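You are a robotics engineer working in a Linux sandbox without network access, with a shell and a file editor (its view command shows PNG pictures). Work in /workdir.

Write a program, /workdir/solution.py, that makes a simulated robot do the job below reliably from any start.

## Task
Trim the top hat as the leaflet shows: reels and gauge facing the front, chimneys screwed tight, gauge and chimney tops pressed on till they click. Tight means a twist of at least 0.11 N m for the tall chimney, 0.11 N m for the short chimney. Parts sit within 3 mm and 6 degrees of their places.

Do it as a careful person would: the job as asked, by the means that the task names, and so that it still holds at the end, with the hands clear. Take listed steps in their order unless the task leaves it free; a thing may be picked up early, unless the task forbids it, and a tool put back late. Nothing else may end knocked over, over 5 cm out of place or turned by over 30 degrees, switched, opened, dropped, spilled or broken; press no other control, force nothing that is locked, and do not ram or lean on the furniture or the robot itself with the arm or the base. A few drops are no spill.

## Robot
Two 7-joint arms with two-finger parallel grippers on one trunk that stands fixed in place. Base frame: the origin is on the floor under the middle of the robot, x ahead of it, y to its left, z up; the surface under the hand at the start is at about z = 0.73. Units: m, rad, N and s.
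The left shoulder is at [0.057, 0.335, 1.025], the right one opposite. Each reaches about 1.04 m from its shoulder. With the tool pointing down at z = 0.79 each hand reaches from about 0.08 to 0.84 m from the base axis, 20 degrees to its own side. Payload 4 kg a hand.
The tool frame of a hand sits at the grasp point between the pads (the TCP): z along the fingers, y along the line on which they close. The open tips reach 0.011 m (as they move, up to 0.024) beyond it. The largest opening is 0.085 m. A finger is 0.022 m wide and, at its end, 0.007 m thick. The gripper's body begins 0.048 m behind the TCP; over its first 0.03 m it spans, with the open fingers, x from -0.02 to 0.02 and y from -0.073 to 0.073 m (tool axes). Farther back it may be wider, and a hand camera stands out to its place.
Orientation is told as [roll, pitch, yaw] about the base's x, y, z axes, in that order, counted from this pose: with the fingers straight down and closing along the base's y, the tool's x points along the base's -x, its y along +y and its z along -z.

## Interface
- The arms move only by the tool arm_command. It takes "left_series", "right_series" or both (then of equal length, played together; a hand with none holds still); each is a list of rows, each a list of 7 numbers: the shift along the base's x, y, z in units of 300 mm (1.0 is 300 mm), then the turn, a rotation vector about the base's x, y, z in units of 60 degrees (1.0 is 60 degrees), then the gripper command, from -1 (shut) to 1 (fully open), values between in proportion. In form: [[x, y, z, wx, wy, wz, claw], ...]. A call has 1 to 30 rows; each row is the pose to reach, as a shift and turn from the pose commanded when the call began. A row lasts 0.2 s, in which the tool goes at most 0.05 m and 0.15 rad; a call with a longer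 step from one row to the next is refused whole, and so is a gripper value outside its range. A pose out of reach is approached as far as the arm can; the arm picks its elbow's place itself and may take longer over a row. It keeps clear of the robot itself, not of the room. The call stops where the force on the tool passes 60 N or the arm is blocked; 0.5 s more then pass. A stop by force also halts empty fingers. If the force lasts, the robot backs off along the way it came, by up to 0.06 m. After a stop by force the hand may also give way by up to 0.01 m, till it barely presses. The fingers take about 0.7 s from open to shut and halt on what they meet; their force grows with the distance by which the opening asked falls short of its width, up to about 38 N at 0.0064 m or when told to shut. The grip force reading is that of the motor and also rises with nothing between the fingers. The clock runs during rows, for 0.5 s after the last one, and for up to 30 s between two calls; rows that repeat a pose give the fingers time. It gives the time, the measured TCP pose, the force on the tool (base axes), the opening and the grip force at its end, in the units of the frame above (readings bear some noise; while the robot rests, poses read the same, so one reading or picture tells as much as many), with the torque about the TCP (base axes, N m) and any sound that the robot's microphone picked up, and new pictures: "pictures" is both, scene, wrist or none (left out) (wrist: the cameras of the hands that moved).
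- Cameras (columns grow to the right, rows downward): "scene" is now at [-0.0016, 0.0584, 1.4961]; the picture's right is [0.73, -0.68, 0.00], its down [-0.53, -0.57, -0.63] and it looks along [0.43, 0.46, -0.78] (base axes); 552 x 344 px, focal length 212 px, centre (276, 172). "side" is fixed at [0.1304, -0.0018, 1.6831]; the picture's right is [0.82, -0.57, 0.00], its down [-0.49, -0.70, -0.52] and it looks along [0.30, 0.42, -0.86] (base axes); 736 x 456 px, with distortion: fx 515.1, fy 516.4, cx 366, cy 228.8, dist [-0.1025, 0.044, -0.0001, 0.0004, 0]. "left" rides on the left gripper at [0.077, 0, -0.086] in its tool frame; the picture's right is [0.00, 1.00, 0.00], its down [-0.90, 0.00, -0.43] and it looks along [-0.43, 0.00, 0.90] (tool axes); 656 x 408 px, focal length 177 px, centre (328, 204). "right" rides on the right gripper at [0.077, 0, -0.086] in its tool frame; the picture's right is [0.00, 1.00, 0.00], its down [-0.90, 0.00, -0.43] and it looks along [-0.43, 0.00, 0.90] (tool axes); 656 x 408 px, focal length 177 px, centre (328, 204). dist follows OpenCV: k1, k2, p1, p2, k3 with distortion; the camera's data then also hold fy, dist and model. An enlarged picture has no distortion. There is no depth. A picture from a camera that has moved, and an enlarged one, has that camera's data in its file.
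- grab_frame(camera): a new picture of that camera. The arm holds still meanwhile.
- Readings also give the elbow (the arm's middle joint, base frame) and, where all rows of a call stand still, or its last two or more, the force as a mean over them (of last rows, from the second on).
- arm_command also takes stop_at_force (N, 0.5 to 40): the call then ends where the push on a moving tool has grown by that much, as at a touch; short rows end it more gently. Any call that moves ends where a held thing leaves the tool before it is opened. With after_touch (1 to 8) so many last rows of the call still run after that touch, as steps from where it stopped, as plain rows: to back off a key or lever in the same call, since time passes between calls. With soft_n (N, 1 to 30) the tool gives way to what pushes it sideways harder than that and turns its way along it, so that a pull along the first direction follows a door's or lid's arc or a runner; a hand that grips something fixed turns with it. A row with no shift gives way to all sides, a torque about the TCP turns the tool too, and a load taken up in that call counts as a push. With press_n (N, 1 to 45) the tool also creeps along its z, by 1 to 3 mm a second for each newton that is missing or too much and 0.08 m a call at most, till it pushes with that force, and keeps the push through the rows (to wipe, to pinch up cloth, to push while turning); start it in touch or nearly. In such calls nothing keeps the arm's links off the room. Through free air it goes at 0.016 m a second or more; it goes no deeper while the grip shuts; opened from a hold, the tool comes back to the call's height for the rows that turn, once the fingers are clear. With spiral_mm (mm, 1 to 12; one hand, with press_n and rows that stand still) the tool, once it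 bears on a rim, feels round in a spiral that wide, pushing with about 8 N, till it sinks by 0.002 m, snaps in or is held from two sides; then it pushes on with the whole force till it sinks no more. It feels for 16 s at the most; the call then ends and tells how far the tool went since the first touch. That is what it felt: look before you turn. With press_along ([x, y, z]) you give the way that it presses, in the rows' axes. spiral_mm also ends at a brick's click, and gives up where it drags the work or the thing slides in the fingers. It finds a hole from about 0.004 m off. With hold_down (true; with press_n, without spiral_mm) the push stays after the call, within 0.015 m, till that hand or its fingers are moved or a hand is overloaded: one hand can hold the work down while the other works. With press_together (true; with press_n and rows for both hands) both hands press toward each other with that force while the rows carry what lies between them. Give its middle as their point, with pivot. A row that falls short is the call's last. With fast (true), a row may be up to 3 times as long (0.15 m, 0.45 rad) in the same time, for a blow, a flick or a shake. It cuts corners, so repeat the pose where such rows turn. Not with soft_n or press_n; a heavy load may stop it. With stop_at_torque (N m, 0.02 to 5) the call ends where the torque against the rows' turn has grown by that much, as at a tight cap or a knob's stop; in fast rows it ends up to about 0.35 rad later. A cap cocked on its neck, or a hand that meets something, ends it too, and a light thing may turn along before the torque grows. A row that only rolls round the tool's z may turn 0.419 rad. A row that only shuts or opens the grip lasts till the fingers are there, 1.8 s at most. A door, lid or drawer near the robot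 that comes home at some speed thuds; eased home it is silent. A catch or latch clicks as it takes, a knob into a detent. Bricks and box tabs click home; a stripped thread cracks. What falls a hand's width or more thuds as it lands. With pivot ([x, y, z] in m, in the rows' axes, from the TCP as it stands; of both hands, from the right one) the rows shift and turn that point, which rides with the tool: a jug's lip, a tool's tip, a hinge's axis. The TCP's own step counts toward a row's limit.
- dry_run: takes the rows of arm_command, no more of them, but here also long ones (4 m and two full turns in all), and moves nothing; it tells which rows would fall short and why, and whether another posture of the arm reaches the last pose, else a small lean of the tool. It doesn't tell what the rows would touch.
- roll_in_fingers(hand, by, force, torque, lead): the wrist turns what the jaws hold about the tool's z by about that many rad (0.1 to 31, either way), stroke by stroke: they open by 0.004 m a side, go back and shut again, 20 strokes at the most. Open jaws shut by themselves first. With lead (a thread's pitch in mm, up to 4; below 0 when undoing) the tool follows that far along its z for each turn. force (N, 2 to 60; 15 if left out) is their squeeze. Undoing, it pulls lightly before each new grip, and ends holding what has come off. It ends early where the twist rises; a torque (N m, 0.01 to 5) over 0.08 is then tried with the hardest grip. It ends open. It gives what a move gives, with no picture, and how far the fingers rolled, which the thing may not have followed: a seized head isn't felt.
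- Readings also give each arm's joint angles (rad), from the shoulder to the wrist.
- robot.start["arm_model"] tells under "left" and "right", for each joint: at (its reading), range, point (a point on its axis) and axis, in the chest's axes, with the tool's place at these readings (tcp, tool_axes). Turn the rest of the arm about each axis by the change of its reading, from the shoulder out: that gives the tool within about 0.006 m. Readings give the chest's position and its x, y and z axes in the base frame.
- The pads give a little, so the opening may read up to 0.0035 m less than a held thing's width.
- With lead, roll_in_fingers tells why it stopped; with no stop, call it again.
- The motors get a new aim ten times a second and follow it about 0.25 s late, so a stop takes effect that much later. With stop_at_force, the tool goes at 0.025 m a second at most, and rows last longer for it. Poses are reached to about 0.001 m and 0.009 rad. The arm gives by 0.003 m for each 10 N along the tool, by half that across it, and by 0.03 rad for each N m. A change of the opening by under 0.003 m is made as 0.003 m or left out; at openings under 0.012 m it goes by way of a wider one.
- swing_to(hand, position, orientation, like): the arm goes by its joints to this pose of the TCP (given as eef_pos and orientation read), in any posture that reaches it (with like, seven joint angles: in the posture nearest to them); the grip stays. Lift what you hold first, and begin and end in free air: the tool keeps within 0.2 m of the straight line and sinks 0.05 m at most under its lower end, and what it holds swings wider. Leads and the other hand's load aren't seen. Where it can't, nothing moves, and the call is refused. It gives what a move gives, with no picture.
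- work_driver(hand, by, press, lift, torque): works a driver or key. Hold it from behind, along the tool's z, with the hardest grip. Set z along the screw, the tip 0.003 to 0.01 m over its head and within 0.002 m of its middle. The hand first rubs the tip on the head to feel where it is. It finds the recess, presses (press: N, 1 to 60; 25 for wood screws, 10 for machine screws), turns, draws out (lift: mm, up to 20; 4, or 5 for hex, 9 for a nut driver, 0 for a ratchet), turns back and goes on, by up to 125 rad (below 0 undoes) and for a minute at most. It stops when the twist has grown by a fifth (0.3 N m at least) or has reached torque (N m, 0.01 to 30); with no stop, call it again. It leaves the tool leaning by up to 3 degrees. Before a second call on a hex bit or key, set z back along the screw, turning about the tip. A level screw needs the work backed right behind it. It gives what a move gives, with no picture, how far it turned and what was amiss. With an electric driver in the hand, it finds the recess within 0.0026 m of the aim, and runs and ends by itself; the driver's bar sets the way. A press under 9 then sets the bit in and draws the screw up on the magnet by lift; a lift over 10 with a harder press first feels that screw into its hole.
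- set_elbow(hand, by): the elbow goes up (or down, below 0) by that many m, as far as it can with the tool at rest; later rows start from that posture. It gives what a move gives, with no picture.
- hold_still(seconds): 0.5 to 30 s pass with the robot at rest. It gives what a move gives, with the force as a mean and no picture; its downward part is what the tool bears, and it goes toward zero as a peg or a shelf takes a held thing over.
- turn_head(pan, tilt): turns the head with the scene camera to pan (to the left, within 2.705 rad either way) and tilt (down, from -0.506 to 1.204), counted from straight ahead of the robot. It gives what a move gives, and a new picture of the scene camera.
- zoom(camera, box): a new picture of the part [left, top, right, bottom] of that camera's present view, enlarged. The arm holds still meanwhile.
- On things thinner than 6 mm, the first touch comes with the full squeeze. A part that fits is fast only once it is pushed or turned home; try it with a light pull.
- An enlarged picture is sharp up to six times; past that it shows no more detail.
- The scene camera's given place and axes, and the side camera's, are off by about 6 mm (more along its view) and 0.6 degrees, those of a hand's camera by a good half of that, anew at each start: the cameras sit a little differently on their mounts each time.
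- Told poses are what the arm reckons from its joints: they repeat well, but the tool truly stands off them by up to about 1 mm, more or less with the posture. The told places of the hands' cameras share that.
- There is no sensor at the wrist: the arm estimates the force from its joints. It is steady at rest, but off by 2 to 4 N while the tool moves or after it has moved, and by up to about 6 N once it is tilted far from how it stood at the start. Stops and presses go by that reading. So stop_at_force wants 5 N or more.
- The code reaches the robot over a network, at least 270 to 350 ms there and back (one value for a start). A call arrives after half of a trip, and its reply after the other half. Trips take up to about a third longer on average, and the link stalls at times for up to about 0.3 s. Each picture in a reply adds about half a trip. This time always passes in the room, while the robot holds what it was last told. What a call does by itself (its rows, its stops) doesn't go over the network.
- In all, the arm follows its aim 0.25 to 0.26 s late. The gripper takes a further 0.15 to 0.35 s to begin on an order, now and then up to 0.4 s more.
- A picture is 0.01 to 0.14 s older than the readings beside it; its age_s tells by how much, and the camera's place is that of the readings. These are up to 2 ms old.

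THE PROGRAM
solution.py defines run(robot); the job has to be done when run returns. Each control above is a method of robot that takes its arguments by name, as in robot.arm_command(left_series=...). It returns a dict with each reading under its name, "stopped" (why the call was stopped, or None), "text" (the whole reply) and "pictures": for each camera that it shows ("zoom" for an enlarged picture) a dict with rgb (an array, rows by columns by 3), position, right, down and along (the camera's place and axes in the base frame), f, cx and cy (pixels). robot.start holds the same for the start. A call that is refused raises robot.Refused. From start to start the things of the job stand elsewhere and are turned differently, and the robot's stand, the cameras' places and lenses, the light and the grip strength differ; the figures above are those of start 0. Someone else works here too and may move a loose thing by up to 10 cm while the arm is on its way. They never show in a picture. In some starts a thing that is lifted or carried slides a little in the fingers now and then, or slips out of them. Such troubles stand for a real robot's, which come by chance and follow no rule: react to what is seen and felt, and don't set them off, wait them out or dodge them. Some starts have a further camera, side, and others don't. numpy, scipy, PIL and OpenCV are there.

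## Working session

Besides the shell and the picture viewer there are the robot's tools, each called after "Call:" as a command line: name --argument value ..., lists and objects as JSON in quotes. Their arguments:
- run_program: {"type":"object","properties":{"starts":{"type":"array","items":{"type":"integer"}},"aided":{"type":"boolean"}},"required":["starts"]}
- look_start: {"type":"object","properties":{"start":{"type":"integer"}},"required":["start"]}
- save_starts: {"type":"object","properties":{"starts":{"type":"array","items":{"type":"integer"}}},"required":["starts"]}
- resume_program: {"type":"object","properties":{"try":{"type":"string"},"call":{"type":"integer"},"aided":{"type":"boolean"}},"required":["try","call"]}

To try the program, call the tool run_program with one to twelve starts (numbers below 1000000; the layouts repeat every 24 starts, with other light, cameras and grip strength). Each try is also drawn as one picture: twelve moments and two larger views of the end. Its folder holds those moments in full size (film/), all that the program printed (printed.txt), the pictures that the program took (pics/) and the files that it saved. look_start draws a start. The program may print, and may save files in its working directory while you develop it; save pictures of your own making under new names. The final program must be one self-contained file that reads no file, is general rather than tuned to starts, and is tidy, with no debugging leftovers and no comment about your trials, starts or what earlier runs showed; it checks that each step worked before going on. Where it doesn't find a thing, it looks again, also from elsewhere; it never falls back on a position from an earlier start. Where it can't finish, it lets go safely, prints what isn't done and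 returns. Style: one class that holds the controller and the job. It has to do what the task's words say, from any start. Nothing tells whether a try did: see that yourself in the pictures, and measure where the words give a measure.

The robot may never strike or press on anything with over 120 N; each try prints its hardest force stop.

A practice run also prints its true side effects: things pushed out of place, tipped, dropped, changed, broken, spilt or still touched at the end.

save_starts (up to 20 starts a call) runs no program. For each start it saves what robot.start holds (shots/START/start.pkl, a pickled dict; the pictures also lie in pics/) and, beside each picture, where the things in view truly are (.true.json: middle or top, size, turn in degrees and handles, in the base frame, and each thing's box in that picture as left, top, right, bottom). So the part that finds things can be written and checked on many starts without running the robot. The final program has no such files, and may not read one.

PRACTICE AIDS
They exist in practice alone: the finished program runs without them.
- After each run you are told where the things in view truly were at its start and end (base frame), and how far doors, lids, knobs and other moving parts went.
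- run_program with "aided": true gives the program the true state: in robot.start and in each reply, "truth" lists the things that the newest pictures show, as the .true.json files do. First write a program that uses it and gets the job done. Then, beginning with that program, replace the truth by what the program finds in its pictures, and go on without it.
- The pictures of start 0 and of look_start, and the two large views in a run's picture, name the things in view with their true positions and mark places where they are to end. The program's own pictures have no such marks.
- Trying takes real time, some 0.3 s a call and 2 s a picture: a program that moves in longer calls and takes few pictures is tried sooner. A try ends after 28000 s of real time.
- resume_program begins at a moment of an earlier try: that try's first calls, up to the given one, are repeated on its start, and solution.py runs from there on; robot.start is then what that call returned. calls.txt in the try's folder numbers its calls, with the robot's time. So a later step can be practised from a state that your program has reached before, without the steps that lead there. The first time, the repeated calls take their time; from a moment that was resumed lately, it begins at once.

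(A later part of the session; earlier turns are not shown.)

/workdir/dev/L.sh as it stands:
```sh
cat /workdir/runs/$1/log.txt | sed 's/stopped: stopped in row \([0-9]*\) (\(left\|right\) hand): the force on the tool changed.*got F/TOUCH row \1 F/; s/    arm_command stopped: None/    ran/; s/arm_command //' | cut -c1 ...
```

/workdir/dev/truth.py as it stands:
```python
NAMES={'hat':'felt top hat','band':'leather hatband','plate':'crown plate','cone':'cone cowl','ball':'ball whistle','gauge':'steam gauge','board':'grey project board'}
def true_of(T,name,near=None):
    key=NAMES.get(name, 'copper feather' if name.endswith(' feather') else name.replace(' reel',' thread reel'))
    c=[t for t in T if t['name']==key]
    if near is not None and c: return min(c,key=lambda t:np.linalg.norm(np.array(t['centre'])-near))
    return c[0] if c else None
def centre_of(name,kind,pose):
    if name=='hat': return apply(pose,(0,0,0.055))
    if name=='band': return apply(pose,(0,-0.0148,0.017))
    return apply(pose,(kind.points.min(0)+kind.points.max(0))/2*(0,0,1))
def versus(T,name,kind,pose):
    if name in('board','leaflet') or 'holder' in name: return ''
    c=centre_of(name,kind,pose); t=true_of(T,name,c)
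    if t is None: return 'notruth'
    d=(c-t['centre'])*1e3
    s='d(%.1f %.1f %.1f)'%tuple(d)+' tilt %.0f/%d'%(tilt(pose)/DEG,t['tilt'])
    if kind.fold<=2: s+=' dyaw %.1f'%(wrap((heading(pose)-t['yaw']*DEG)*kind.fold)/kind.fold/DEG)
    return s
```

View /workdir/dev/b.png

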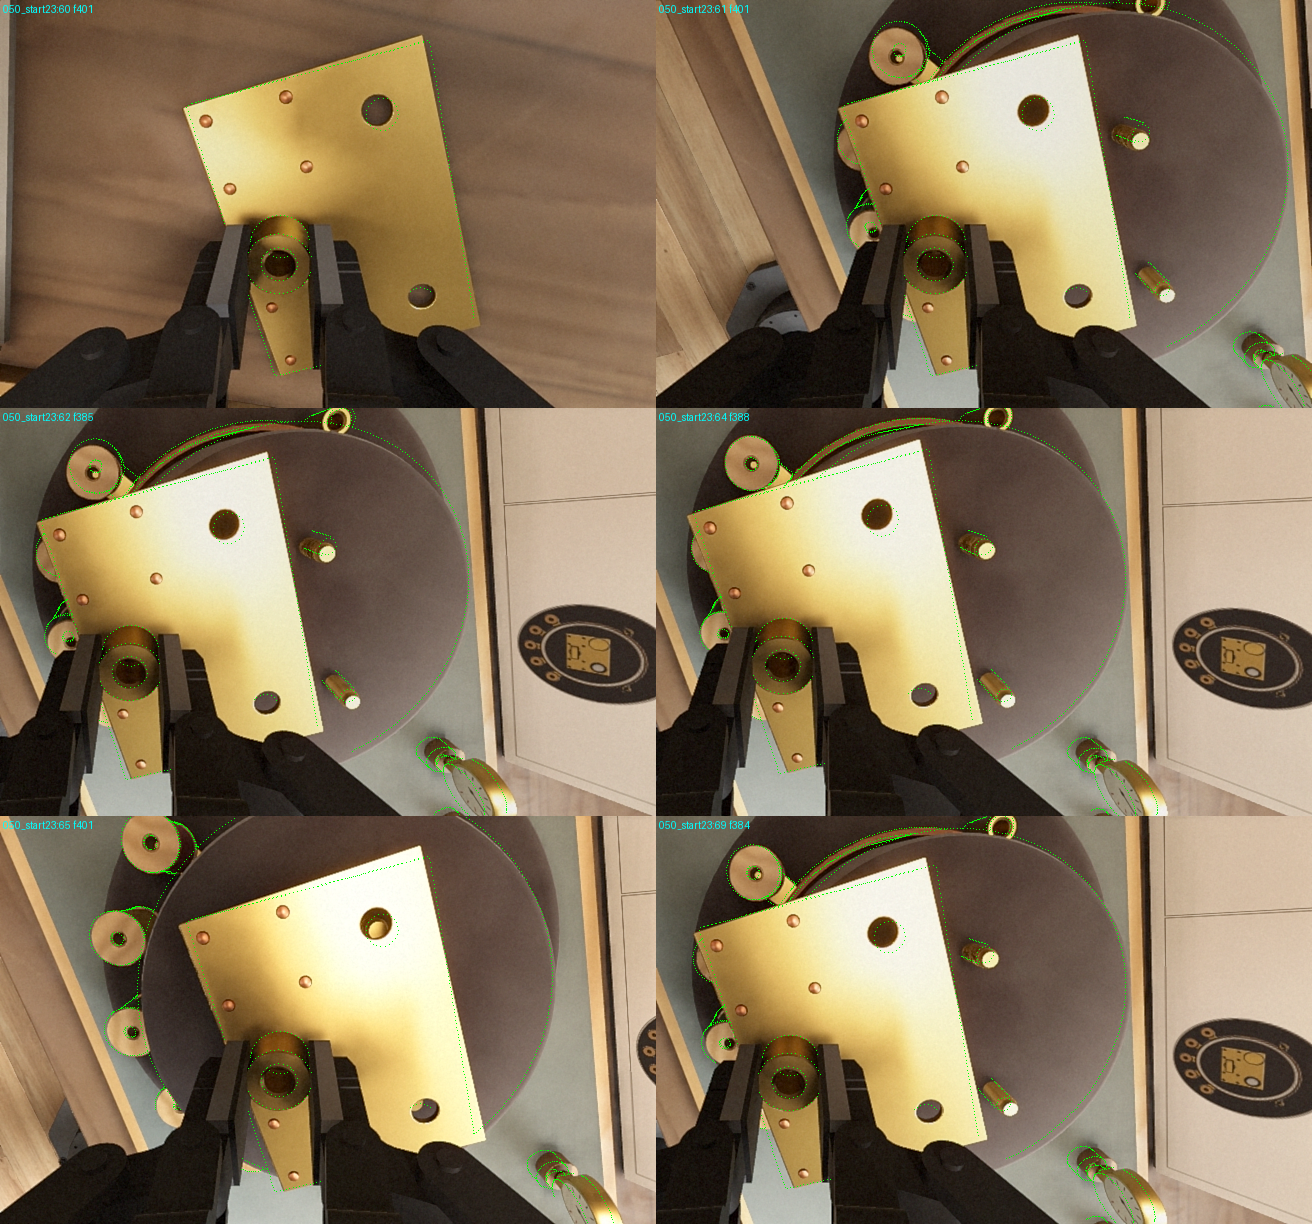

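View /workdir/dev/a.png

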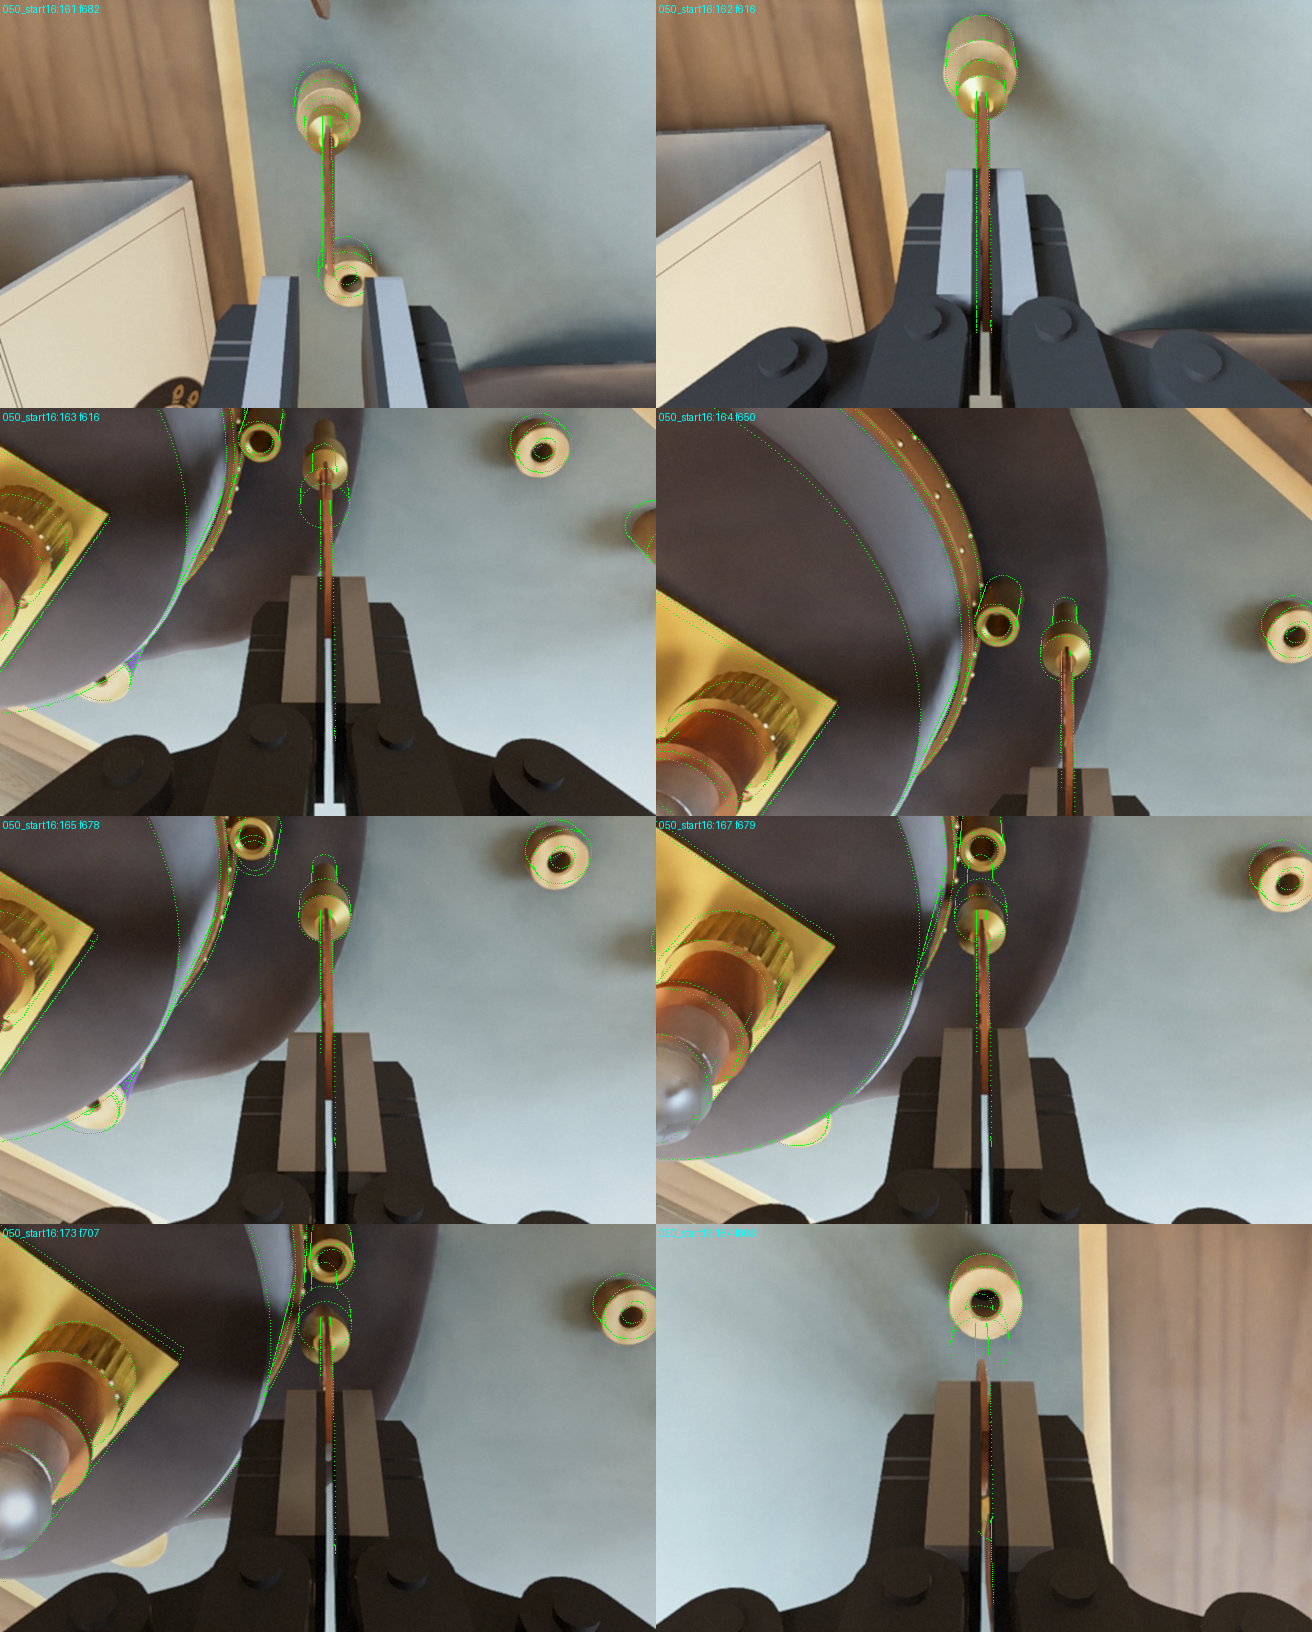

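```bash
cd /workdir; sed -n 509,533p runs/050_start16/calls.txt | cut -c1-260; cat dev/x0.py 2>/dev/null | head -5; ls dev/*.py | tr '\n' ' '; cat dev/build.sh; cat dev/devlog.py 2>/dev/null | head -150
```

```text
509 1351.3 s arm_command
510 1351.6 s zoom
511 1353.4 s arm_command
512 1358.2 s arm_command
513 1358.5 s zoom
514 1368.0 s zoom
515 1370.3 s arm_command
516 1372.7 s arm_command
517 1374.1 s arm_command
518 1375.5 s arm_command
519 1377.1 s arm_command
520 1378.7 s arm_command
521 1379.0 s zoom
522 1390.2 s zoom
523 1392.8 s arm_command
524 1395.2 s arm_command
525 1396.7 s arm_command
526 1398.1 s arm_command
527 1399.7 s arm_command
528 1400.0 s zoom
529 1412.1 s arm_command
530 1414.4 s arm_command
531 1415.8 s arm_command
532 1417.4 s arm_command
533 1418.8 s arm_command
dev/bundle.py dev/c1.py dev/c10.py dev/c11.py dev/c12.py dev/c13.py dev/c14.py dev/c2.py dev/c20.py dev/c21.py dev/c22.py dev/c23.py dev/c24.py dev/c25.py dev/c26.py dev/c3.py dev/c30.py dev/c31.py dev/c32.py dev/c33.py dev/c34.py dev/c35.py dev/c36.py dev/c37.py dev/c38.py dev/c4.py dev/c40.py dev/c41.py dev/c42.py dev/c43.py dev/c44.py dev/c45.py dev/c46.py dev/c47.py dev/c48.py dev/c49.py dev/c5.py dev/c50.py dev/c51.py dev/c52.py dev/c53.py dev/c54.py dev/c55.py dev/c56.py dev/c57.py dev/c58.py dev/c59.py dev/c6.py dev/c60.py dev/c61.py dev/c62.py dev/c7.py dev/c8.py dev/c9.py dev/devbase.py dev/e1.py dev/e2.py dev/e3.py dev/ed.py dev/h1.py dev/h2.py dev/h3.py dev/h4.py dev/h5.py dev/h6.py dev/h7.py dev/lib.py dev/lib0.py dev/log.py dev/m1.py dev/mkstate.py dev/mock.py dev/p1_geom.py dev/p2_solid.py dev/p3_motion.py dev/p4_see.py dev/r1.py dev/sheet.py dev/t1.py dev/t2.py dev/t3.py dev/t4.py dev/t5.py dev/t6.py dev/t7.py dev/t8.py dev/t9.py dev/tcommon.py dev/truth.py dev/util.py dev/viz.py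 dev/x1.py dev/x10.py dev/x11.py dev/x2.py dev/x3.py dev/x30.py dev/x31.py dev/x4.py dev/x5.py dev/x6.py dev/x7.py dev/x8.py dev/x9.py #!/bin/sh
cd /workdir; cat src/s*.py > solution.py
if [ $# -gt 0 ]; then cat dev/truth.py dev/log.py >> solution.py; for f in "$@"; do [ "$f" = log ] || cat dev/$f.py >> solution.py; done; fi
python3 -c "compile(open('solution.py').read(),'s','exec')"
```

```bash
cd /workdir; for s in 17 18 19 20 21 22; do echo "== $s"; sh dev/L.sh 050_start$s 200 | grep -E "TROUBLE|winds|TOUCH|REVIEW|stopped" | awk '{print}' | head -40; done
```

```text
== 17
[100|335]     TOUCH row 5 F [-0.8  1.6  0.3] 
[136|398]     TOUCH row 5 F [-0.6 -0.9 -0.5] 
[142|407]     TOUCH row 6 F [-2.3  0.7 -0.9] 
[145|411]     TOUCH row 5 F [-2.   0.8  0.8] 
[193|504]     TOUCH row 5 F [-1.2  1.5  0.6] 
[199|514]     TOUCH row 6 F [-0.8  0.4 -1.3] 
[201|515] TROUBLE the short chimney sits badly in the fingers
[201|515] TROUBLE the short chimney sits badly in the fingers
[201|515] TROUBLE the short chimney sits badly in the fingers
[201|515] TROUBLE the short chimney sits badly in the fingers
[201|515] TROUBLE the short chimney sits badly in the fingers
[201|515] TROUBLE the short chimney sits badly in the fingers
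[201|515] TROUBLE the short chimney sits badly in the fingers
[201|515] TROUBLE the short chimney sits badly in the fingers
[201|515] TROUBLE the short chimney sits badly in the fingers
[201|515] TROUBLE the short chimney sits badly in the fingers
[298|728]   winds 96/26.8/1 96/27.9/3 96/27.6/2 96/26.8/2 96/27.6/1 97/27.6/-1 96/26.4/2 97/27.6/2 97/27.9/4 97/26.8/3 96/27.6/3 12/27.9/3 12/27.6/5 12/26.8/1 12!/26.8/0 8!/26.8/1 0!/26.8/0 0!/26.8/-1
[310|758]     TOUCH row 6 F [-2.   0.2 -1.3] 
[316|771]     TOUCH row 5 F [-3.4  2.2 -0.2] 
[320|781]     TOUCH row 5 F [-2.1  0.2  0.6] 
[324|790]     TOUCH row 5 F [-2.4  0.2  0.1] 
[328|801]     TOUCH row 5 F [-1.9  0.1  2.7] 
[334|813]     TOUCH row 5 F [-2.  -1.1 -0.2] 
[338|823]     TOUCH row 5 F [-2.6  0.7  1.8] 
[342|833]     TOUCH row 5 F [-1.3  1.4  0.5] 
[343|834] TROUBLE the tall chimney won't go onto its place
[348|852]     TOUCH row 3 F [-2.1  0.9  1.9] 
[461|1089]   winds 96/25.2/2 96/25.6/0 97/25.6/1 96/25.2/2 96/25.2/-1 96/25.2/1 97/25.6/2 97/25.2/0 96/25.2/2 97/25.6/0 96/25.2/-1 12/25.2/0 12/25.2/-1 12/25.2/0 3!/25.2/-0 3!/25.2/-0 12/25.2/-1 12/25
[482|1129]     TOUCH row 6 F [-1.8  0.7  1.2] 
[499|1155]   REVIEW False 0.71 0.71 0.80 board [0. 0. 0.]
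[500|1161] TROUBLE the ball isn't where it was
[518|1192]     TOUCH row 5 F [-1.4  0.5 -0.9] 
[552|1254]     TOUCH row 6 F [-1.2 -1.   0. ] 
[649|1452] TROUBLE a step took too many tries
== 18
[161|445]     stopped: stopped in row 3 (left hand): the held thing left the tool; the commanded pose is now the measured one F [ 0.7 -0.8 -2.5] 
[161|445] TROUBLE the plate slipped out of the fingers
[172|471]   REVIEW False 0.69 0.69 0.70 board [0. 0. 0.]
[173|476] TROUBLE the plate isn't where it was
[206|540]     TOUCH row 6 F [ 0.   0.1 -0.4] 
[212|551]     TOUCH row 6 F [ 0.6 -1.1  1.5] 
[324|799]   winds 118/27.3/2 119/26.1/2 118/26.7/3 118/27.3/2 118/26.7/0 119/26.7/2 118/27.3/0 118/26.1/3 118/27.3/3 12/26.7/1 12/26.7/3 12/26.7/3 12/26.7/3 12/26.7/4 12/26.7/3 12/26.7/6 12/26.7/3 12/
[456|1085]   winds 89/25.5/1 89/25.2/1 89/25.2/-0 88/25.2/1 88/25.2/1 89/25.2/0 88/25.2/0 89/24.9/0 89/24.9/3 88/25.5/1 89/25.2/0 89/25.2/0 12/24.9/2 12/25.2/2 12/24.9/2 12/24.9/1 12/24.9/1 12/24.9/1 
[486|1154] TROUBLE a step took too many tries
[524|1221]     TOUCH row 6 F [ 1.2  0.4 -0.7] 
[525|1223]     TOUCH row 3 F [0.1 1.3 0. ] 
[526|1224]     TOUCH row 3 F [0.8 1.1 1.5] 
[532|1234]     TOUCH row 6 F [-0.3  0.4  0.3] 
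[533|1236]     TOUCH row 3 F [0.4 0.5 0. ] 
[553|1265] TROUBLE the fingers didn't get hold of the gauge
[636|1433]   REVIEW False 0.66 0.66 0.68 board [0. 0. 0.]
[638|1438] TROUBLE the left feather doesn't sit right
[638|1438] TROUBLE no way to bring the left feather to its place
== 19
[142|336]   REVIEW False 0.72 0.72 0.70 board [0. 0. 0.]
[144|340] TROUBLE the plate doesn't sit right
[151|350]     stopped: stopped in row 4 (left hand): the held thing left the tool; the commanded pose is now the measured one F [ 1.  -0.3 -0.5] 
[151|350] TROUBLE the plate slipped out of the fingers
[232|537]   winds 133/27.9/3 133/26.8/1 132/27.5/3 133/27.9/2 133/26.4/4 133/27.5/2 133/27.9/3 133/26.4/3 12/27.5/3 12/27.5/5 12/27.5/2 11!/27.5/1 12/27.9/1 12/26.8/1 9!/26.8/1 1!/26.8/2 -0!/26.8/3
[332|759]   winds 89/26.8/1 88/27.9/0 88/26.4/1 88/27.9/-2 88/26.4/2 88/27.9/2 88/26.4/1 88/27.9/1 88/26.4/1 88/27.9/2 88/26.4/2 88/27.9/0 12/26.8/0 11!/26.8/0 11/26.8/-0 12/27.5/0 12/27.5/-0 12/26.4/
[406|890] TROUBLE the fingers didn't get hold of the gauge
[472|1013]   REVIEW False 0.53 0.53 0.76 board [0. 0. 0.]
== 20
[242|610]   winds 133/27.6/2 133/26.2/2 133/27.6/2 133/28.0/4 133/26.9/4 133/27.6/3 133/28.0/3 132/26.9/4 12/27.6/3 12/27.6/5 12/26.9/3 12/26.9/1 12/26.9/2 12/26.9/3 12/26.9/3 9!/26.9/2 11/27.6/2 12/2
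[384|922]   winds 97/25.2/3 96/25.2/4 97/25.2/2 97/25.5/3 97/25.2/2 97/25.2/3 97/25.5/3 97/25.2/2 97/25.2/4 96/25.5/3 97/25.5/3 5!/25.2/3 12/25.2/3 12/25.2/2 12/25.2/2 12/25.2/2 12/25.2/3 12/25.2/2 12
[411|970] TROUBLE a step took too many tries
[415|980]     TOUCH row 4 F [-1.8  0.9  2.8] 
[417|983] TROUBLE the fingers didn't get hold of the cone
[461|1072]     TOUCH row 5 F [1.5 0.2 4.1] 
[462|1074]     TOUCH row 3 F [0.2 0.6 4.1] 
[583|1326] TROUBLE a step took too many tries
== 21
[68|300]     TOUCH row 25 F [ 1.1  0.6 -0.9] 
[98|360]     TOUCH row 10 F [-1.6  0.2  1.7] 
[242|694]   winds 177/28.0/2 177/27.7/2 177/27.7/0 177/26.9/1 176/26.9/2 177/26.3/1 12/26.3/2 12/26.3/2 12/28.0/2 12/28.0/-2 12/26.9/-3 1!/26.9/-1 2!/26.9/-1 0!/26.9/-1
[336|933]   winds 177/26.9/-0 177/26.9/2 177/26.3/-0 177/26.3/-1 177/26.3/1 177/26.3/-0 12/26.3/-2 12/26.3/-1 12/26.3/-1 12/26.3/0 12/26.3/-0 12/26.3/0 12/26.3/-1 12/26.9/-1 12/26.9/-1 1!/26.9/-1 12/2
[348|960]     TOUCH row 5 F [-0.7 -0.9 -0.9] 
[378|1016]     TOUCH row 6 F [-0.4  0.5  1.3] 
[402|1059]     TOUCH row 5 F [ 1.  -0.5  1.8] 
== 22
[128|324]     TOUCH row 5 F [-1.9  0.3  1.5] 
[135|336]     TOUCH row 5 F [-0.9  0.9  2. ] 
[138|341]     TOUCH row 5 F [-1.6  0.7  1.2] 
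[188|443]     TOUCH row 6 F [-0.5  0.2  1.2] 
[316|726]   winds 118/27.9/3 118/26.8/5 118/26.8/3 118/27.3/3 118/27.5/2 118/26.8/4 118/26.8/4 118/27.9/1 118/27.5/2 12/26.4/3 12/26.4/5 12/26.4/4 12/26.8/4 12/26.8/4 12/26.8/4 12/26.8/4 12/26.8/4 12/
[467|1044]   winds 88/25.3/2 88/25.3/2 89/25.3/1 89/25.3/2 88/25.5/4 89/25.5/2 88/25.5/-1 88/25.5/2 89/25.5/3 88/25.5/3 88/25.5/2 88/25.5/1 12/25.3/2 12/25.3/4 12/25.3/2 12/25.3/2 12/25.3/2 12/25.3/2 
[497|1106]     TOUCH row 6 F [-2.7  0.5  1.1] 
```

```bash
cd /workdir; sh dev/L.sh 050_start17 170 | awk -F'[[|]' '$2>=90 && $2<=104 || $2>=130 && $2<=212 || $2>=300 && $2<=362 || $2>=490 && $2<=522 || $2>=600' | uniq | cut -c1-170
```

```text
[90|317]   locate v41 yellow reel True 0.78 0.78 moved [-0.7  1.1  0. ] -0.0 err 
[93|323]   grip 27.9
[94|323]   ref v42 SLID [-0.4  0.   0. ] None
[97|328]   inhand v43  None
[98|328]   locate v44 band True 0.53 0.54 0.57 moved [-0.8 -1.3  0. ] -0.5 err 
[98|328]   home_in True 0.65 [-0.1  0.1  0. ]
[100|335]     TOUCH row 5 F [-0.8  1.6  0.3] 
[103|338]   inhand v45  None
[104|338]   locate v46 band True 0.53 0.53 0.57 moved [ 0.4 -0.   0. ] 0.1 err 
[104|338]   home_in True 0.66 [-0.   0.1  0. ]
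[130|386]   ref v54 SLID [0.1 0.  0. ] None
[133|391]   inhand v55  None
[134|391]   locate v56 band True 0.63 0.63 0.61 moved [0.5 0.5 0. ] -0.2 err 
[134|391]   home_in True 0.63 [-0.1  0.1  0. ]
[136|398]     TOUCH row 5 F [-0.6 -0.9 -0.5] 
[139|400]   inhand v57  None
[140|400]   locate v58 band True 0.61 0.61 0.58 moved [-0.4 -1.5  0. ] -0.6 err 
[140|400]   home_in True 0.58 [-0.2  0.2  0. ]
[142|407]     TOUCH row 6 F [-2.3  0.7 -0.9] 
[143|408]   BLIND v58  None
[145|411]     TOUCH row 5 F [-2.   0.8  0.8] 
[146|412]   BLIND v58  None
[148|416]   put: above goal [-1.3 -0.6  0.5]
[151|419]   locate v59 band True 0.64 0.64 0.00 moved [0.5 0.6 0. ] 0.7 err 
[151|419]   seating v59 blue reel True 0.75 0.77 0.66 
[151|419] BRING purple reel
[151|419] PLAN purple reel left lean 0/0 w 27.5  1.0s
[153|424]   locate v60 purple reel True 0.80 0.80 moved [-1.2  2.   0. ] -0.0 err 
[156|429]   grip 26.8
[157|429]   ref v61 SLID [-0.7  0.   0. ] None
[160|434]   inhand v62  None
[161|434]   locate v63 band True 0.57 0.57 0.56 moved [0.  0.3 0. ] -0.1 err 
[161|434]   home_in True 0.59 [-1.1 -0.2  0. ]
[163|442]   put: above goal [0.8 0.5 0.4]
[166|445]   locate v64 band True 0.59 0.59 0.00 moved [ 0.8 -0.9  0. ] -0.5 err 
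[166|445]   seating v64 purple reel True 0.76 0.77 0.63 
[166|445] BRING plate
[166|445] PLAN plate left lean 10/10 w 20.0  0.2s
[168|449]   locate v65 plate True 0.85 0.85 moved [-0.5  0.5  0. ] -0.4 err 
[171|454]   grip 18.9
[172|454]   ref v66  None
[175|460]   inhand v67  None
[176|460]   locate v68 hat True 0.90 0.90 0.90 moved [0.6 1.1 0. ] 1.1 err 
[176|460]   home_in False 0.90 [0. 0. 0.]
[178|474]   put: above goal [0.6 0.2 0.4]
[181|476]   locate v69 hat True 0.67 0.68 0.70 moved [ 0.4 -0.3  0. ] -0.1 err 
[181|476]   seating v69 plate True 0.84 0.84 0.78 
[181|476] BRING short chimney
[181|476] PLAN short chimney left lean 61/30 w 27.5  0.1s
[183|482]   locate v70 short chimney True 0.69 0.69 moved [-0.6  0.4 -0.4] -0.3 err 
[186|488]   grip 27.9
[187|488]   ref v71 SLID [-0.1 -0.2 -0. ] None
[190|497]   inhand v72  None
[191|497]   locate v73 hat True 0.58 0.58 0.58 moved [2.1 1.5 0. ] 0.2 err 
[191|497]   home_in True 0.69 [ 0.  -0.7  0. ]
[193|504]     TOUCH row 5 F [-1.2  1.5  0.6] 
[196|506]   inhand v74  None
[197|506]   locate v75 hat True 0.61 0.61 0.59 moved [-0.2  0.3  0. ] -0.0 err 
[197|506]   home_in True 0.69 [ 0.5 -0.4  0. ]
[199|514]     TOUCH row 6 F [-0.8  0.4 -1.3] 
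[201|515]   inhand v76 SLID [-1.9  1.3  7.7] None
[201|515] TROUBLE the short chimney sits badly in the fingers
[203|524]   inhand v77  None
[205|530]   put: above goal [ 1.1  0.3 -0.8]
[207|533] BRING short chimney
[207|533] PLAN short chimney left lean 31/60 w 27.5  0.1s
[209|539]   locate v78 short chimney True 0.74 0.74 moved [-0.2  0.   0.2] 0.2 err 
[212|545]   grip 27.9
[300|732]   locate v91 tall chimney True 0.86 0.86 moved [-2.6  0.9  0. ] -0.0 err 
[303|739]   grip 26.4
[304|739]   ref v92 SLID [-0.1 -0.   0. ] None
[307|746]   inhand v93  None
[308|746]   locate v94 hat True 0.63 0.63 0.81 moved [-1.4  0.1  0. ] 0.0 err 
[308|746]   home_in True 0.61 [ 3.  -0.1  0. ]
[310|758]     TOUCH row 6 F [-2.   0.2 -1.3] 
[313|760]   inhand v95 SLID [ 0.3  0.7 -2.4] None
[314|760]   locate v96 hat True 0.64 0.65 0.80 moved [-3.1 -0.4  0. ] 0.0 err 
[314|760]   home_in True 0.55 [ 1.8 -0.6  0. ]
[316|771]     TOUCH row 5 F [-3.4  2.2 -0.2] 
[318|772]   inhand v97 SLID [ 1.2 -1.3 -2. ] None
[320|781]     TOUCH row 5 F [-2.1  0.2  0.6] 
[322|782]   inhand v98 SLID [ 0.4  0.8 -2.8] None
[324|790]     TOUCH row 5 F [-2.4  0.2  0.1] 
[326|792]   inhand v99  None
[328|801]     TOUCH row 5 F [-1.9  0.1  2.7] 
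[331|804]   inhand v100 SLID [ 0.9 -0.6 -1.2] None
[332|804]   locate v101 hat True 0.82 0.82 0.90 moved [-0.3  0.9  0. ] -0.0 err 
[332|804]   home_in True 0.62 [ 1.1 -2.9  0. ]
[334|813]     TOUCH row 5 F [-2.  -1.1 -0.2] 
[336|814]   inhand v102 SLID [ 1.8 -0.6  0. ] None
[338|823]     TOUCH row 5 F [-2.6  0.7  1.8] 
[340|824]   inhand v103  None
[342|833]     TOUCH row 5 F [-1.3  1.4  0.5] 
[343|834] TROUBLE the tall chimney won't go onto its place
[346|843]   inhand v104 SLID [-1.1  0.7 -4.8] None
[348|852]     TOUCH row 3 F [-2.1  0.9  1.9] 
[348|852]   put: above goal [0.1 0.7 3.2]
[350|855] BRING tall chimney
[350|855] PLAN tall chimney left lean 15/15 w 27.5  0.2s
[352|858]   locate v105 tall chimney True 0.77 0.77 moved [ 0.9 -0.5  0. ] -0.0 err 
[355|865]   grip 27.6
[356|865]   ref v106 SLID [-0.3 -0.1  0. ] None
[359|872]   inhand v107  None
[360|872]   locate v108 hat True 0.66 0.66 0.85 moved [-2.1  2.8  0. ] -0.2 err 
[360|872]   home_in True 0.64 [0.5 0.3 0. ]
[362|883]   put: above goal [0.5 0.  3.5]
[494|1145]     ran F [-6.   0.4 16.4] ['heard: snap']
[495|1147]   pressed lean 19 True
[495|1147] BRING ball
[495|1147] PLAN ball left lean 15/15 w 22.0  0.0s
[497|1151]   locate v132 ball False 0.02 0.10 0.09 0.06 0.03 0.03 0.02 0.03 0.04 0.03 0.03 0.02 0.01 0.02 0.01 0.02 0.01 0.04 0.04 0.02 0.02 0.02 0.02 0.02 0.03 0.04 0.02
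[499|1155]   locate v133 hat True 0.71 0.71 0.80 moved [-0.  -0.7  0. ] -0.2 err 
[499|1155]   REVIEW False 0.71 0.71 0.80 board [0. 0. 0.]
[500|1161] TROUBLE the ball isn't where it was
[500|1161] BRING ball
[506|1169] round 134 136 left [207. -62.] ['ball']
[506|1169]   found ball  0.68
[506|1169]   ok missing []
[506|1169] BRING ball
[506|1169] PLAN ball left lean 15/15 w 22.0  0.0s
[508|1174]   locate v137 ball True 0.85 0.85 0.85 0.05 0.15 0.15 0.19 0.20 0.21 0.20 0.15 0.27 0.21 0.20 0.23 0.18 0.20 0.26 0.25 0.42 0.85 0.85 0.85 0.16 0.25 0.25 0.85 
[511|1180]   grip 21.6
[512|1180]   ref v138 SLID [-0.2 -0.1  0. ] None
[515|1185]   inhand v139  None
[516|1185]   locate v140 short chimney True 0.66 0.66 0.52 moved [-0.7 -0.6  0. ] -0.1 err 
[516|1185]   home_in True 0.56 [ 1.2 -0.6  0. ]
[518|1192]     TOUCH row 5 F [-1.4  0.5 -0.9] 
[521|1195]   inhand v141  None
[522|1195]   locate v142 short chimney True 0.67 0.66 0.63 moved [-0.7  0.9  0. ] 0.1 err 
[522|1195]   home_in True 0.65 [ 0.1 -0.1  0. ]
[600|1333]   locate v159 second feather holder True 0.86 0.86 moved [1.2 0.4 0. ] 0.0 err 
[600|1333]   home_in True 0.86 [0. 0. 0.]
[602|1348]   put: above goal [ 0.2 -0.   0.1]
[604|1351] BRING left feather
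[604|1351] PLAN left feather left lean 40/40 w 2.4  0.1s
[607|1360]   locate v160 left feather True 0.51 0.55 0.51 moved [-0.9 -0.1  0. ] -2.4 err 
[610|1365]   grip 2.9
[611|1365]   ref v161  None
[614|1374]   ref v162  None
[615|1374]   locate v163 band True 0.38 0.33 0.34 moved [ 0.8 -0.4  0. ] -0.3 err 
[615|1374]   home_in True 0.73 [-2.2 -3.1  0. ]
[617|1380]   put: above goal [ 0.5 -0.6 -1.1]
[620|1383]   locate v164 band True 0.40 0.48 0.31 moved [2.7 1.5 0. ] 1.9 err 
[620|1383]   seating v164 left feather True 0.45 0.46 0.40 
[620|1383] SLIDE short chimney
[622|1391]   locate v165 short chimney True 0.50 0.51 0.58 moved [-0.7 -0.3  0. ] -1.8 err 
[625|1398]   grip 25.6
[629|1404]   locate v166 plate False 0.18 0.19 moved [0. 0. 0.] 0.0 err 
[631|1410]   locate v167 hat True 0.22 0.62 0.70 moved [-17.6   1.8   0. ] 22.5 err 
[631|1410]   dragged short chimney  to goal [  2.8   1.8 -22.2]
[631|1410]   hat 
[631|1410] SLIDE short chimney
[633|1419]   locate v168 short chimney True 0.51 0.48 0.63 moved [ 2.9 -0.2  0. ] -0.4 err 
[636|1427]   grip 25.6
[640|1432]   locate v169 plate True 0.17 0.46 0.61 moved [-9.7  1.2  0. ] 15.0 err 
[640|1432]   dragged short chimney  to goal [ -0.6   1.9 -15.3]
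[640|1432]   hat 
[640|1432] SLIDE short chimney
[642|1439]   locate v170 short chimney True 0.53 0.53 0.54 moved [-0.8 -0.4  0. ] -0.1 err 
[645|1447]   grip 25.6
[649|1452]   locate v171 plate True 0.47 0.47 0.59 moved [-4.8  0.1  0. ] 6.0 err 
[649|1452]   dragged short chimney  to goal [ 1.   0.7 -6.2]
[649|1452]   hat 
[649|1452] TROUBLE a step took too many tries
```

```bash
cd /workdir; cat dev/log.py
```

```text
# ================================================================ dev logging
import pickle, time, re
def pack(view):
    d={k:v for k,v in vars(view).items() if k in('camera','f','centre','screens')}
    d['png']=cv2.imencode('.png',view.rgb)[1]; return d
class Dev(HatTrimmer):
    def __init__(s,robot):
        super().__init__(robot); s.T=list(robot.start.get('truth') or []); s.n=0; s.ncall=0; s.fresh=[]; s.t0=time.time()
    def say(s,*a): print('[%d|%.0f]'%(s.ncall,s.reply['time']),*a,file=open('log.txt','a'))
    def call(s,name,**a):
        s.ncall+=1; r=super().call(name,**a)
        if r.get('truth') is not None and name in('zoom','grab_frame'):
            s.fresh=list(r['truth']); names={t['name'] for t in s.fresh}
            s.T=s.fresh+[t for t in s.T if t['name'] not in names or ('feather' in t['name'] and not any(np.linalg.norm(np.subtract(t['centre'],o['centre']))<.02 for o in s.fresh))]
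        extra=[l for l in r['text'].split('\n') if re.search('heard|reach',l,re.I)]
        if name=='swing_to': s.say('swing',s.hand,np.round(r[s.hand+'_joint angles'],2),'psi %.0f'%(s.swivel()/DEG))
        if (r.get('stopped') and 'stop_at_torque' not in a) or extra:
            s.say('   ',name,'stopped:',r.get('stopped'),'F',np.round(r.get(s.hand+'_wrist_force',0),1),extra or '')
        return r
    def picture(s,points,margin):
        v=super().picture(points,margin); s.n+=1
        pickle.dump(dict(view=pack(v),tool=s.tool(),hand=s.hand,width=s.width(),mount=s.mount[s.hand],truth=s.fresh,allT=s.T,call=s.ncall,
             by=[f.name for f in __import__('traceback').extract_stack()][::-1][1:6],on_hat=list(s.on_hat),
             things={k:(t.pose,t.entry) for k,t in s.things.items()},held=s.held and dict(vars(s.held))),open('v%03d.pkl'%s.n,'wb'))
        return v
    def vs(s,name):
        t=s.things.get(name); return versus(s.T,name,t.shape,t.pose) if t and s.T else ''
    def calibrate(s):
        m=s.mount[s.hand]; super().calibrate(); d,w=difference(m,s.mount[s.hand])
        s.say('calibrated',s.hand,s.calibrated,np.round(d*1e3,1),np.round(w/DEG,2),s.vs('hat'))
    def find_hat(s):
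        super().find_hat(); s.say('hat',s.vs('hat'))
    def locate(s,name,view,*a,**k):
        n0=len(SHARES); before=s.things[name].pose; ok=super().locate(name,view,*a,**k); d,w=difference(before,s.things[name].pose)
        s.say('  locate v%d'%s.n,name,ok,*['%.2f'%x for x in SHARES[n0:]],'moved',np.round(d*1e3,1),'%.1f'%(w[2]/DEG),'err',s.vs(name),*(['yaws',[t and t['yaw'] for t in (true_of(s.fresh,n) for n in('hat','short chimney','tall chimney'))]] if len(a)>2 else [])); return ok
    def home_in(s,place,view):
        sp=s.where(place)[:3,3]; r=super().home_in(place,view); s.say('  home_in',r,'%.2f'%SHARES[-1],np.round((s.where(place)[:3,3]-sp)*1e3,1)); return r
    def look_in_hand(s):
        n0=s.n; h=s.held; before=h.pose; ref=not h.imprint; super().look_in_hand(); k=s.things[h.name].shape; m=shift(k.mark); P=s.tool()@h.pose
        c=centre_of(h.name,k,P); t=true_of(s.fresh,h.name,c)
        s.say('  %s v%d'%('BLIND' if n0==s.n else 'ref' if ref else 'inhand',s.n),'' if before is h.pose else 'SLID %s'%np.round(np.r_[difference(before@m,h.pose@m)][[0,2,4]]/(MM,MM,DEG),1),t and 'true-est tool %s tilt %d/%.0f'%(np.round((t['centre']-c)@s.tool()[:3,:3]*1e3,1),t['tilt'],tilt(P)/DEG))
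    def plan(s,name):
        t0=time.time(); m=super().plan(name); lean=lambda T:np.arccos(min(1,-T[2,2]))/DEG; P=s.things[name].pose@m.grasp
        s.say('PLAN',name,m.hand,'lean %.0f/%.0f'%(lean(P),lean(m.goal)),'w %.1f'%(m.width*1e3),'' if m.place is LEAFLET[name] else '(stop)','%.1fs'%(time.time()-t0)); return m
    def grip(s,opening):
        w=super().grip(opening)
        if not opening and not getattr(s,'tw',0): s.say('  grip %.1f'%(w*1e3))
        return w
    def put(s,place,goal):
        super().put(place,goal); s.say('  put: above goal',np.round((s.tool()@s.held.pose-s.where(place))[:3,3]*1e3,1))
    def seating(s,name):
        r=super().seating(name); s.say('  seating v%d'%s.n,name,r[1],*['%.2f'%x for x in SHARES[-3:]],s.seated(name)); return r
    def seated(s,name):
        h=true_of(s.T,'hat'); 
        if h is None or name not in s.things: return ''
        H=flat_pose(*h['centre'][:2],BOARD_TOP,h['yaw']*DEG); t=true_of(s.T,name,s.things[name].pose[:3,3])
        return t and 'TRUE in hat %s foot %.0f yaw %.0f tilt %d'%(np.round(apply(inverse(H),t['centre'])*1e3).astype(int),(t['foot_top_z'][0]-BOARD_TOP)*1e3,wrap((t['yaw']-h['yaw'])*DEG)/DEG,t['tilt'])
    def press(s,name):
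        s.save(); s.say('PRESS',name)
        try: super().press(name)
        finally: s.say('  pressed lean %.0f'%(np.arccos(min(1,-s.tool()[2,2]))/DEG),s.snapped)
    def save(s):
        d={k:v for k,v in vars(s).items() if k not in('robot','reply','things','mistakes','t0','lens')}
        d['things']={k:(t.pose,t.entry) for k,t in s.things.items()}; d['lens']={h:{k:v for k,v in l.items() if k!='truth'} for h,l in s.lens.items()}
        d['where_']=list(s.reply['left_eef_pos'])+list(s.reply['right_eef_pos']); pickle.dump(d,open('state_%d_%d.pkl'%(s.ncall,s.reply['time']*10),'wb'))
    def bring(s,name): s.tw=[]; s.save(); s.say('BRING',name); super().bring(name)
    def screw(s,name):
        s.save(); s.say('SCREW',name); s.tw=[0]
        try: super().screw(name)
        finally: s.say('  winds',*s.tw[1:]); s.say('  screwed',name in s.tight,'lean %.0f'%(np.arccos(min(1,-s.tool()[2,2]))/DEG),s.seated(name),'hat',true_of(s.T,'hat') and true_of(s.T,'hat')['yaw'])
    def wind(s,axis,by,sink=0.0,feeling=False):
        g=super().wind(axis,by,sink,feeling); r=s.reply
        if by>0: s.tw.append('%.0f%s/%.1f/%.0f'%(g/DEG,'!'*bool(r['stopped']),s.width()*1e3,r[s.hand+'_wrist_force'][2]))
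        return g
    def review(s):
        n0=len(SHARES); b=s.things['board'].pose; r=super().review(); s.say('  REVIEW',r,*['%.2f'%x for x in SHARES[n0:]],'board',np.round(np.r_[difference(b,s.things['board'].pose)][[0,1,5]]/(MM,MM,DEG),1),*[k+' '+s.vs(k) for k in ('gauge','left feather') if r and k in s.things]); return r
    def drag(s,name,move,pose,mark): super().drag(name,move,pose,mark); s.say('  dragged',name,s.vs(name),'to goal',np.round(np.r_[difference(s.things[name].pose,pose)][[0,1,5]]/(MM,MM,DEG),1))
    def slide_hat(s,pose,name): s.save(); s.say('SLIDE',name); super().slide_hat(pose,name); s.say('  hat',s.vs('hat'))
    def fit(s,name):
        if name not in s.done: super().fit(name)
    def get_ready(s):
        if 'board' not in s.things: super().get_ready()
    def find_card(s):
        super().find_card(); r=inverse(s.things['hat'].pose)@s.things['leaflet'].pose; s.say('card v%d %.2f'%(s.n,LAST[0]),np.round(r[:2,3]*1e3),'%.1f'%(heading(r)/DEG))
    def look_over(s,spots,eyes,height,margin):
        n=s.n; r=super().look_over(spots,eyes,height,margin); s.say('round' if height>0.27 else 'close',n+1,s.n,s.hand,np.round(apply(inverse(s.things['board'].pose),spots[0])*1e3)[:2],s.missing()[:5]); return r
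    def accept(s,views,sight,least):
        old=set(s.things); super().accept(views,sight,least)
        for k in s.things:
            if k not in old: s.things[k].share=max(x[0] for x in sight if x[2] is s.things[k].pose)
    def survey(s,names):
        try: HatTrimmer.survey(s,names)
        finally:
            ok=[]
            for k,v in s.things.items():
                if k in names:
                    c=centre_of(k,v.shape,v.pose); t=true_of(s.T,k,c); sh=getattr(v,'share',0)
                    if t is None or np.linalg.norm(c-t['centre'])>0.003 or abs(tilt(v.pose)/DEG-t['tilt'])>4 or (v.shape.fold<=2 and abs(wrap((heading(v.pose)-t['yaw']*DEG)*v.shape.fold))>12*DEG): s.say('  found',k,s.vs(k),'%.2f'%sh)
                    else: ok.append('%s %.2f'%(k[:3]+k[-1],sh))
            s.say('  ok',*ok,'missing',s.missing())
_init=Trouble.__init__
def _loud(self,*a):
    _init(self,*a)
    if DEV and a[0]!='too many tries':
        DEV[0].say('TROUBLE',*a); COUNT[0]+=1
        if COUNT[0]>PATIENCE: raise Quit(a[0])
class Quit(Exception): pass
COUNT=[0]; PATIENCE=40; RESUME=None
def restored(robot,path,cls=None):
    s=object.__new__(cls or Dev); d=pickle.load(open(path,'rb')); kinds={**KIT,'hat':HAT,'board':BOARD,'leaflet':CARD}
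    d.setdefault('snapped',False); d.setdefault('settled','cone' in d['on_hat']); d.setdefault('done',[n for n in d['on_hat'][1:] if not LEAFLET[n].joint or n in d['tight']])
    vars(s).update(d); s.things={k:Record(shape=kinds[k],pose=p,entry=e) for k,(p,e) in d['things'].items()}
    s.robot,s.reply,s.mistakes,s.t0=robot,robot.start,[],time.time(); return s
Trouble.__init__=_loud; DEV=[]
LAST=[0]; SHARES=[]
_fit_edges=fit_edges
def fit_edges(*a,**k):
    r=_fit_edges(*a,**k); LAST[0]=r[1]; SHARES.append(r[1]); return r
def state_for(robot):
    import glob,os
    now=robot.start['time']; T=[t for t in robot.start.get('truth') or [] if t['name']=='felt top hat']
    F=[f for f in glob.glob('/workdir/runs/*/state_*_*.pkl') if abs(int(f[:-4].split('_')[-1])-now*10)<8]
    def score(f):
        d=pickle.load(open(f,'rb'))
        if 'where_' in d: return (np.linalg.norm(np.subtract(d['where_'],robot.start['left_eef_pos']+robot.start['right_eef_pos']))>0.002,-os.path.getmtime(f))
        return (0.5+(T and np.linalg.norm(d['things']['hat'][0][:2,3]-T[0]['centre'][:2])>0.01),-os.path.getmtime(f))
    f=min(F,key=score); print('resumed from',f,now); return restored(robot,f)
def run(robot):
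    DEV.append(state_for(robot) if robot.start['time']>1 else Dev(robot))
    try: DEV[0].run()
    except (Trouble,Quit) as e: print('FAILED',e)
    print('real %.0f s, sim %.0f s, pictures %d'%(time.time()-DEV[0].t0,DEV[0].reply['time'],DEV[0].n))
```

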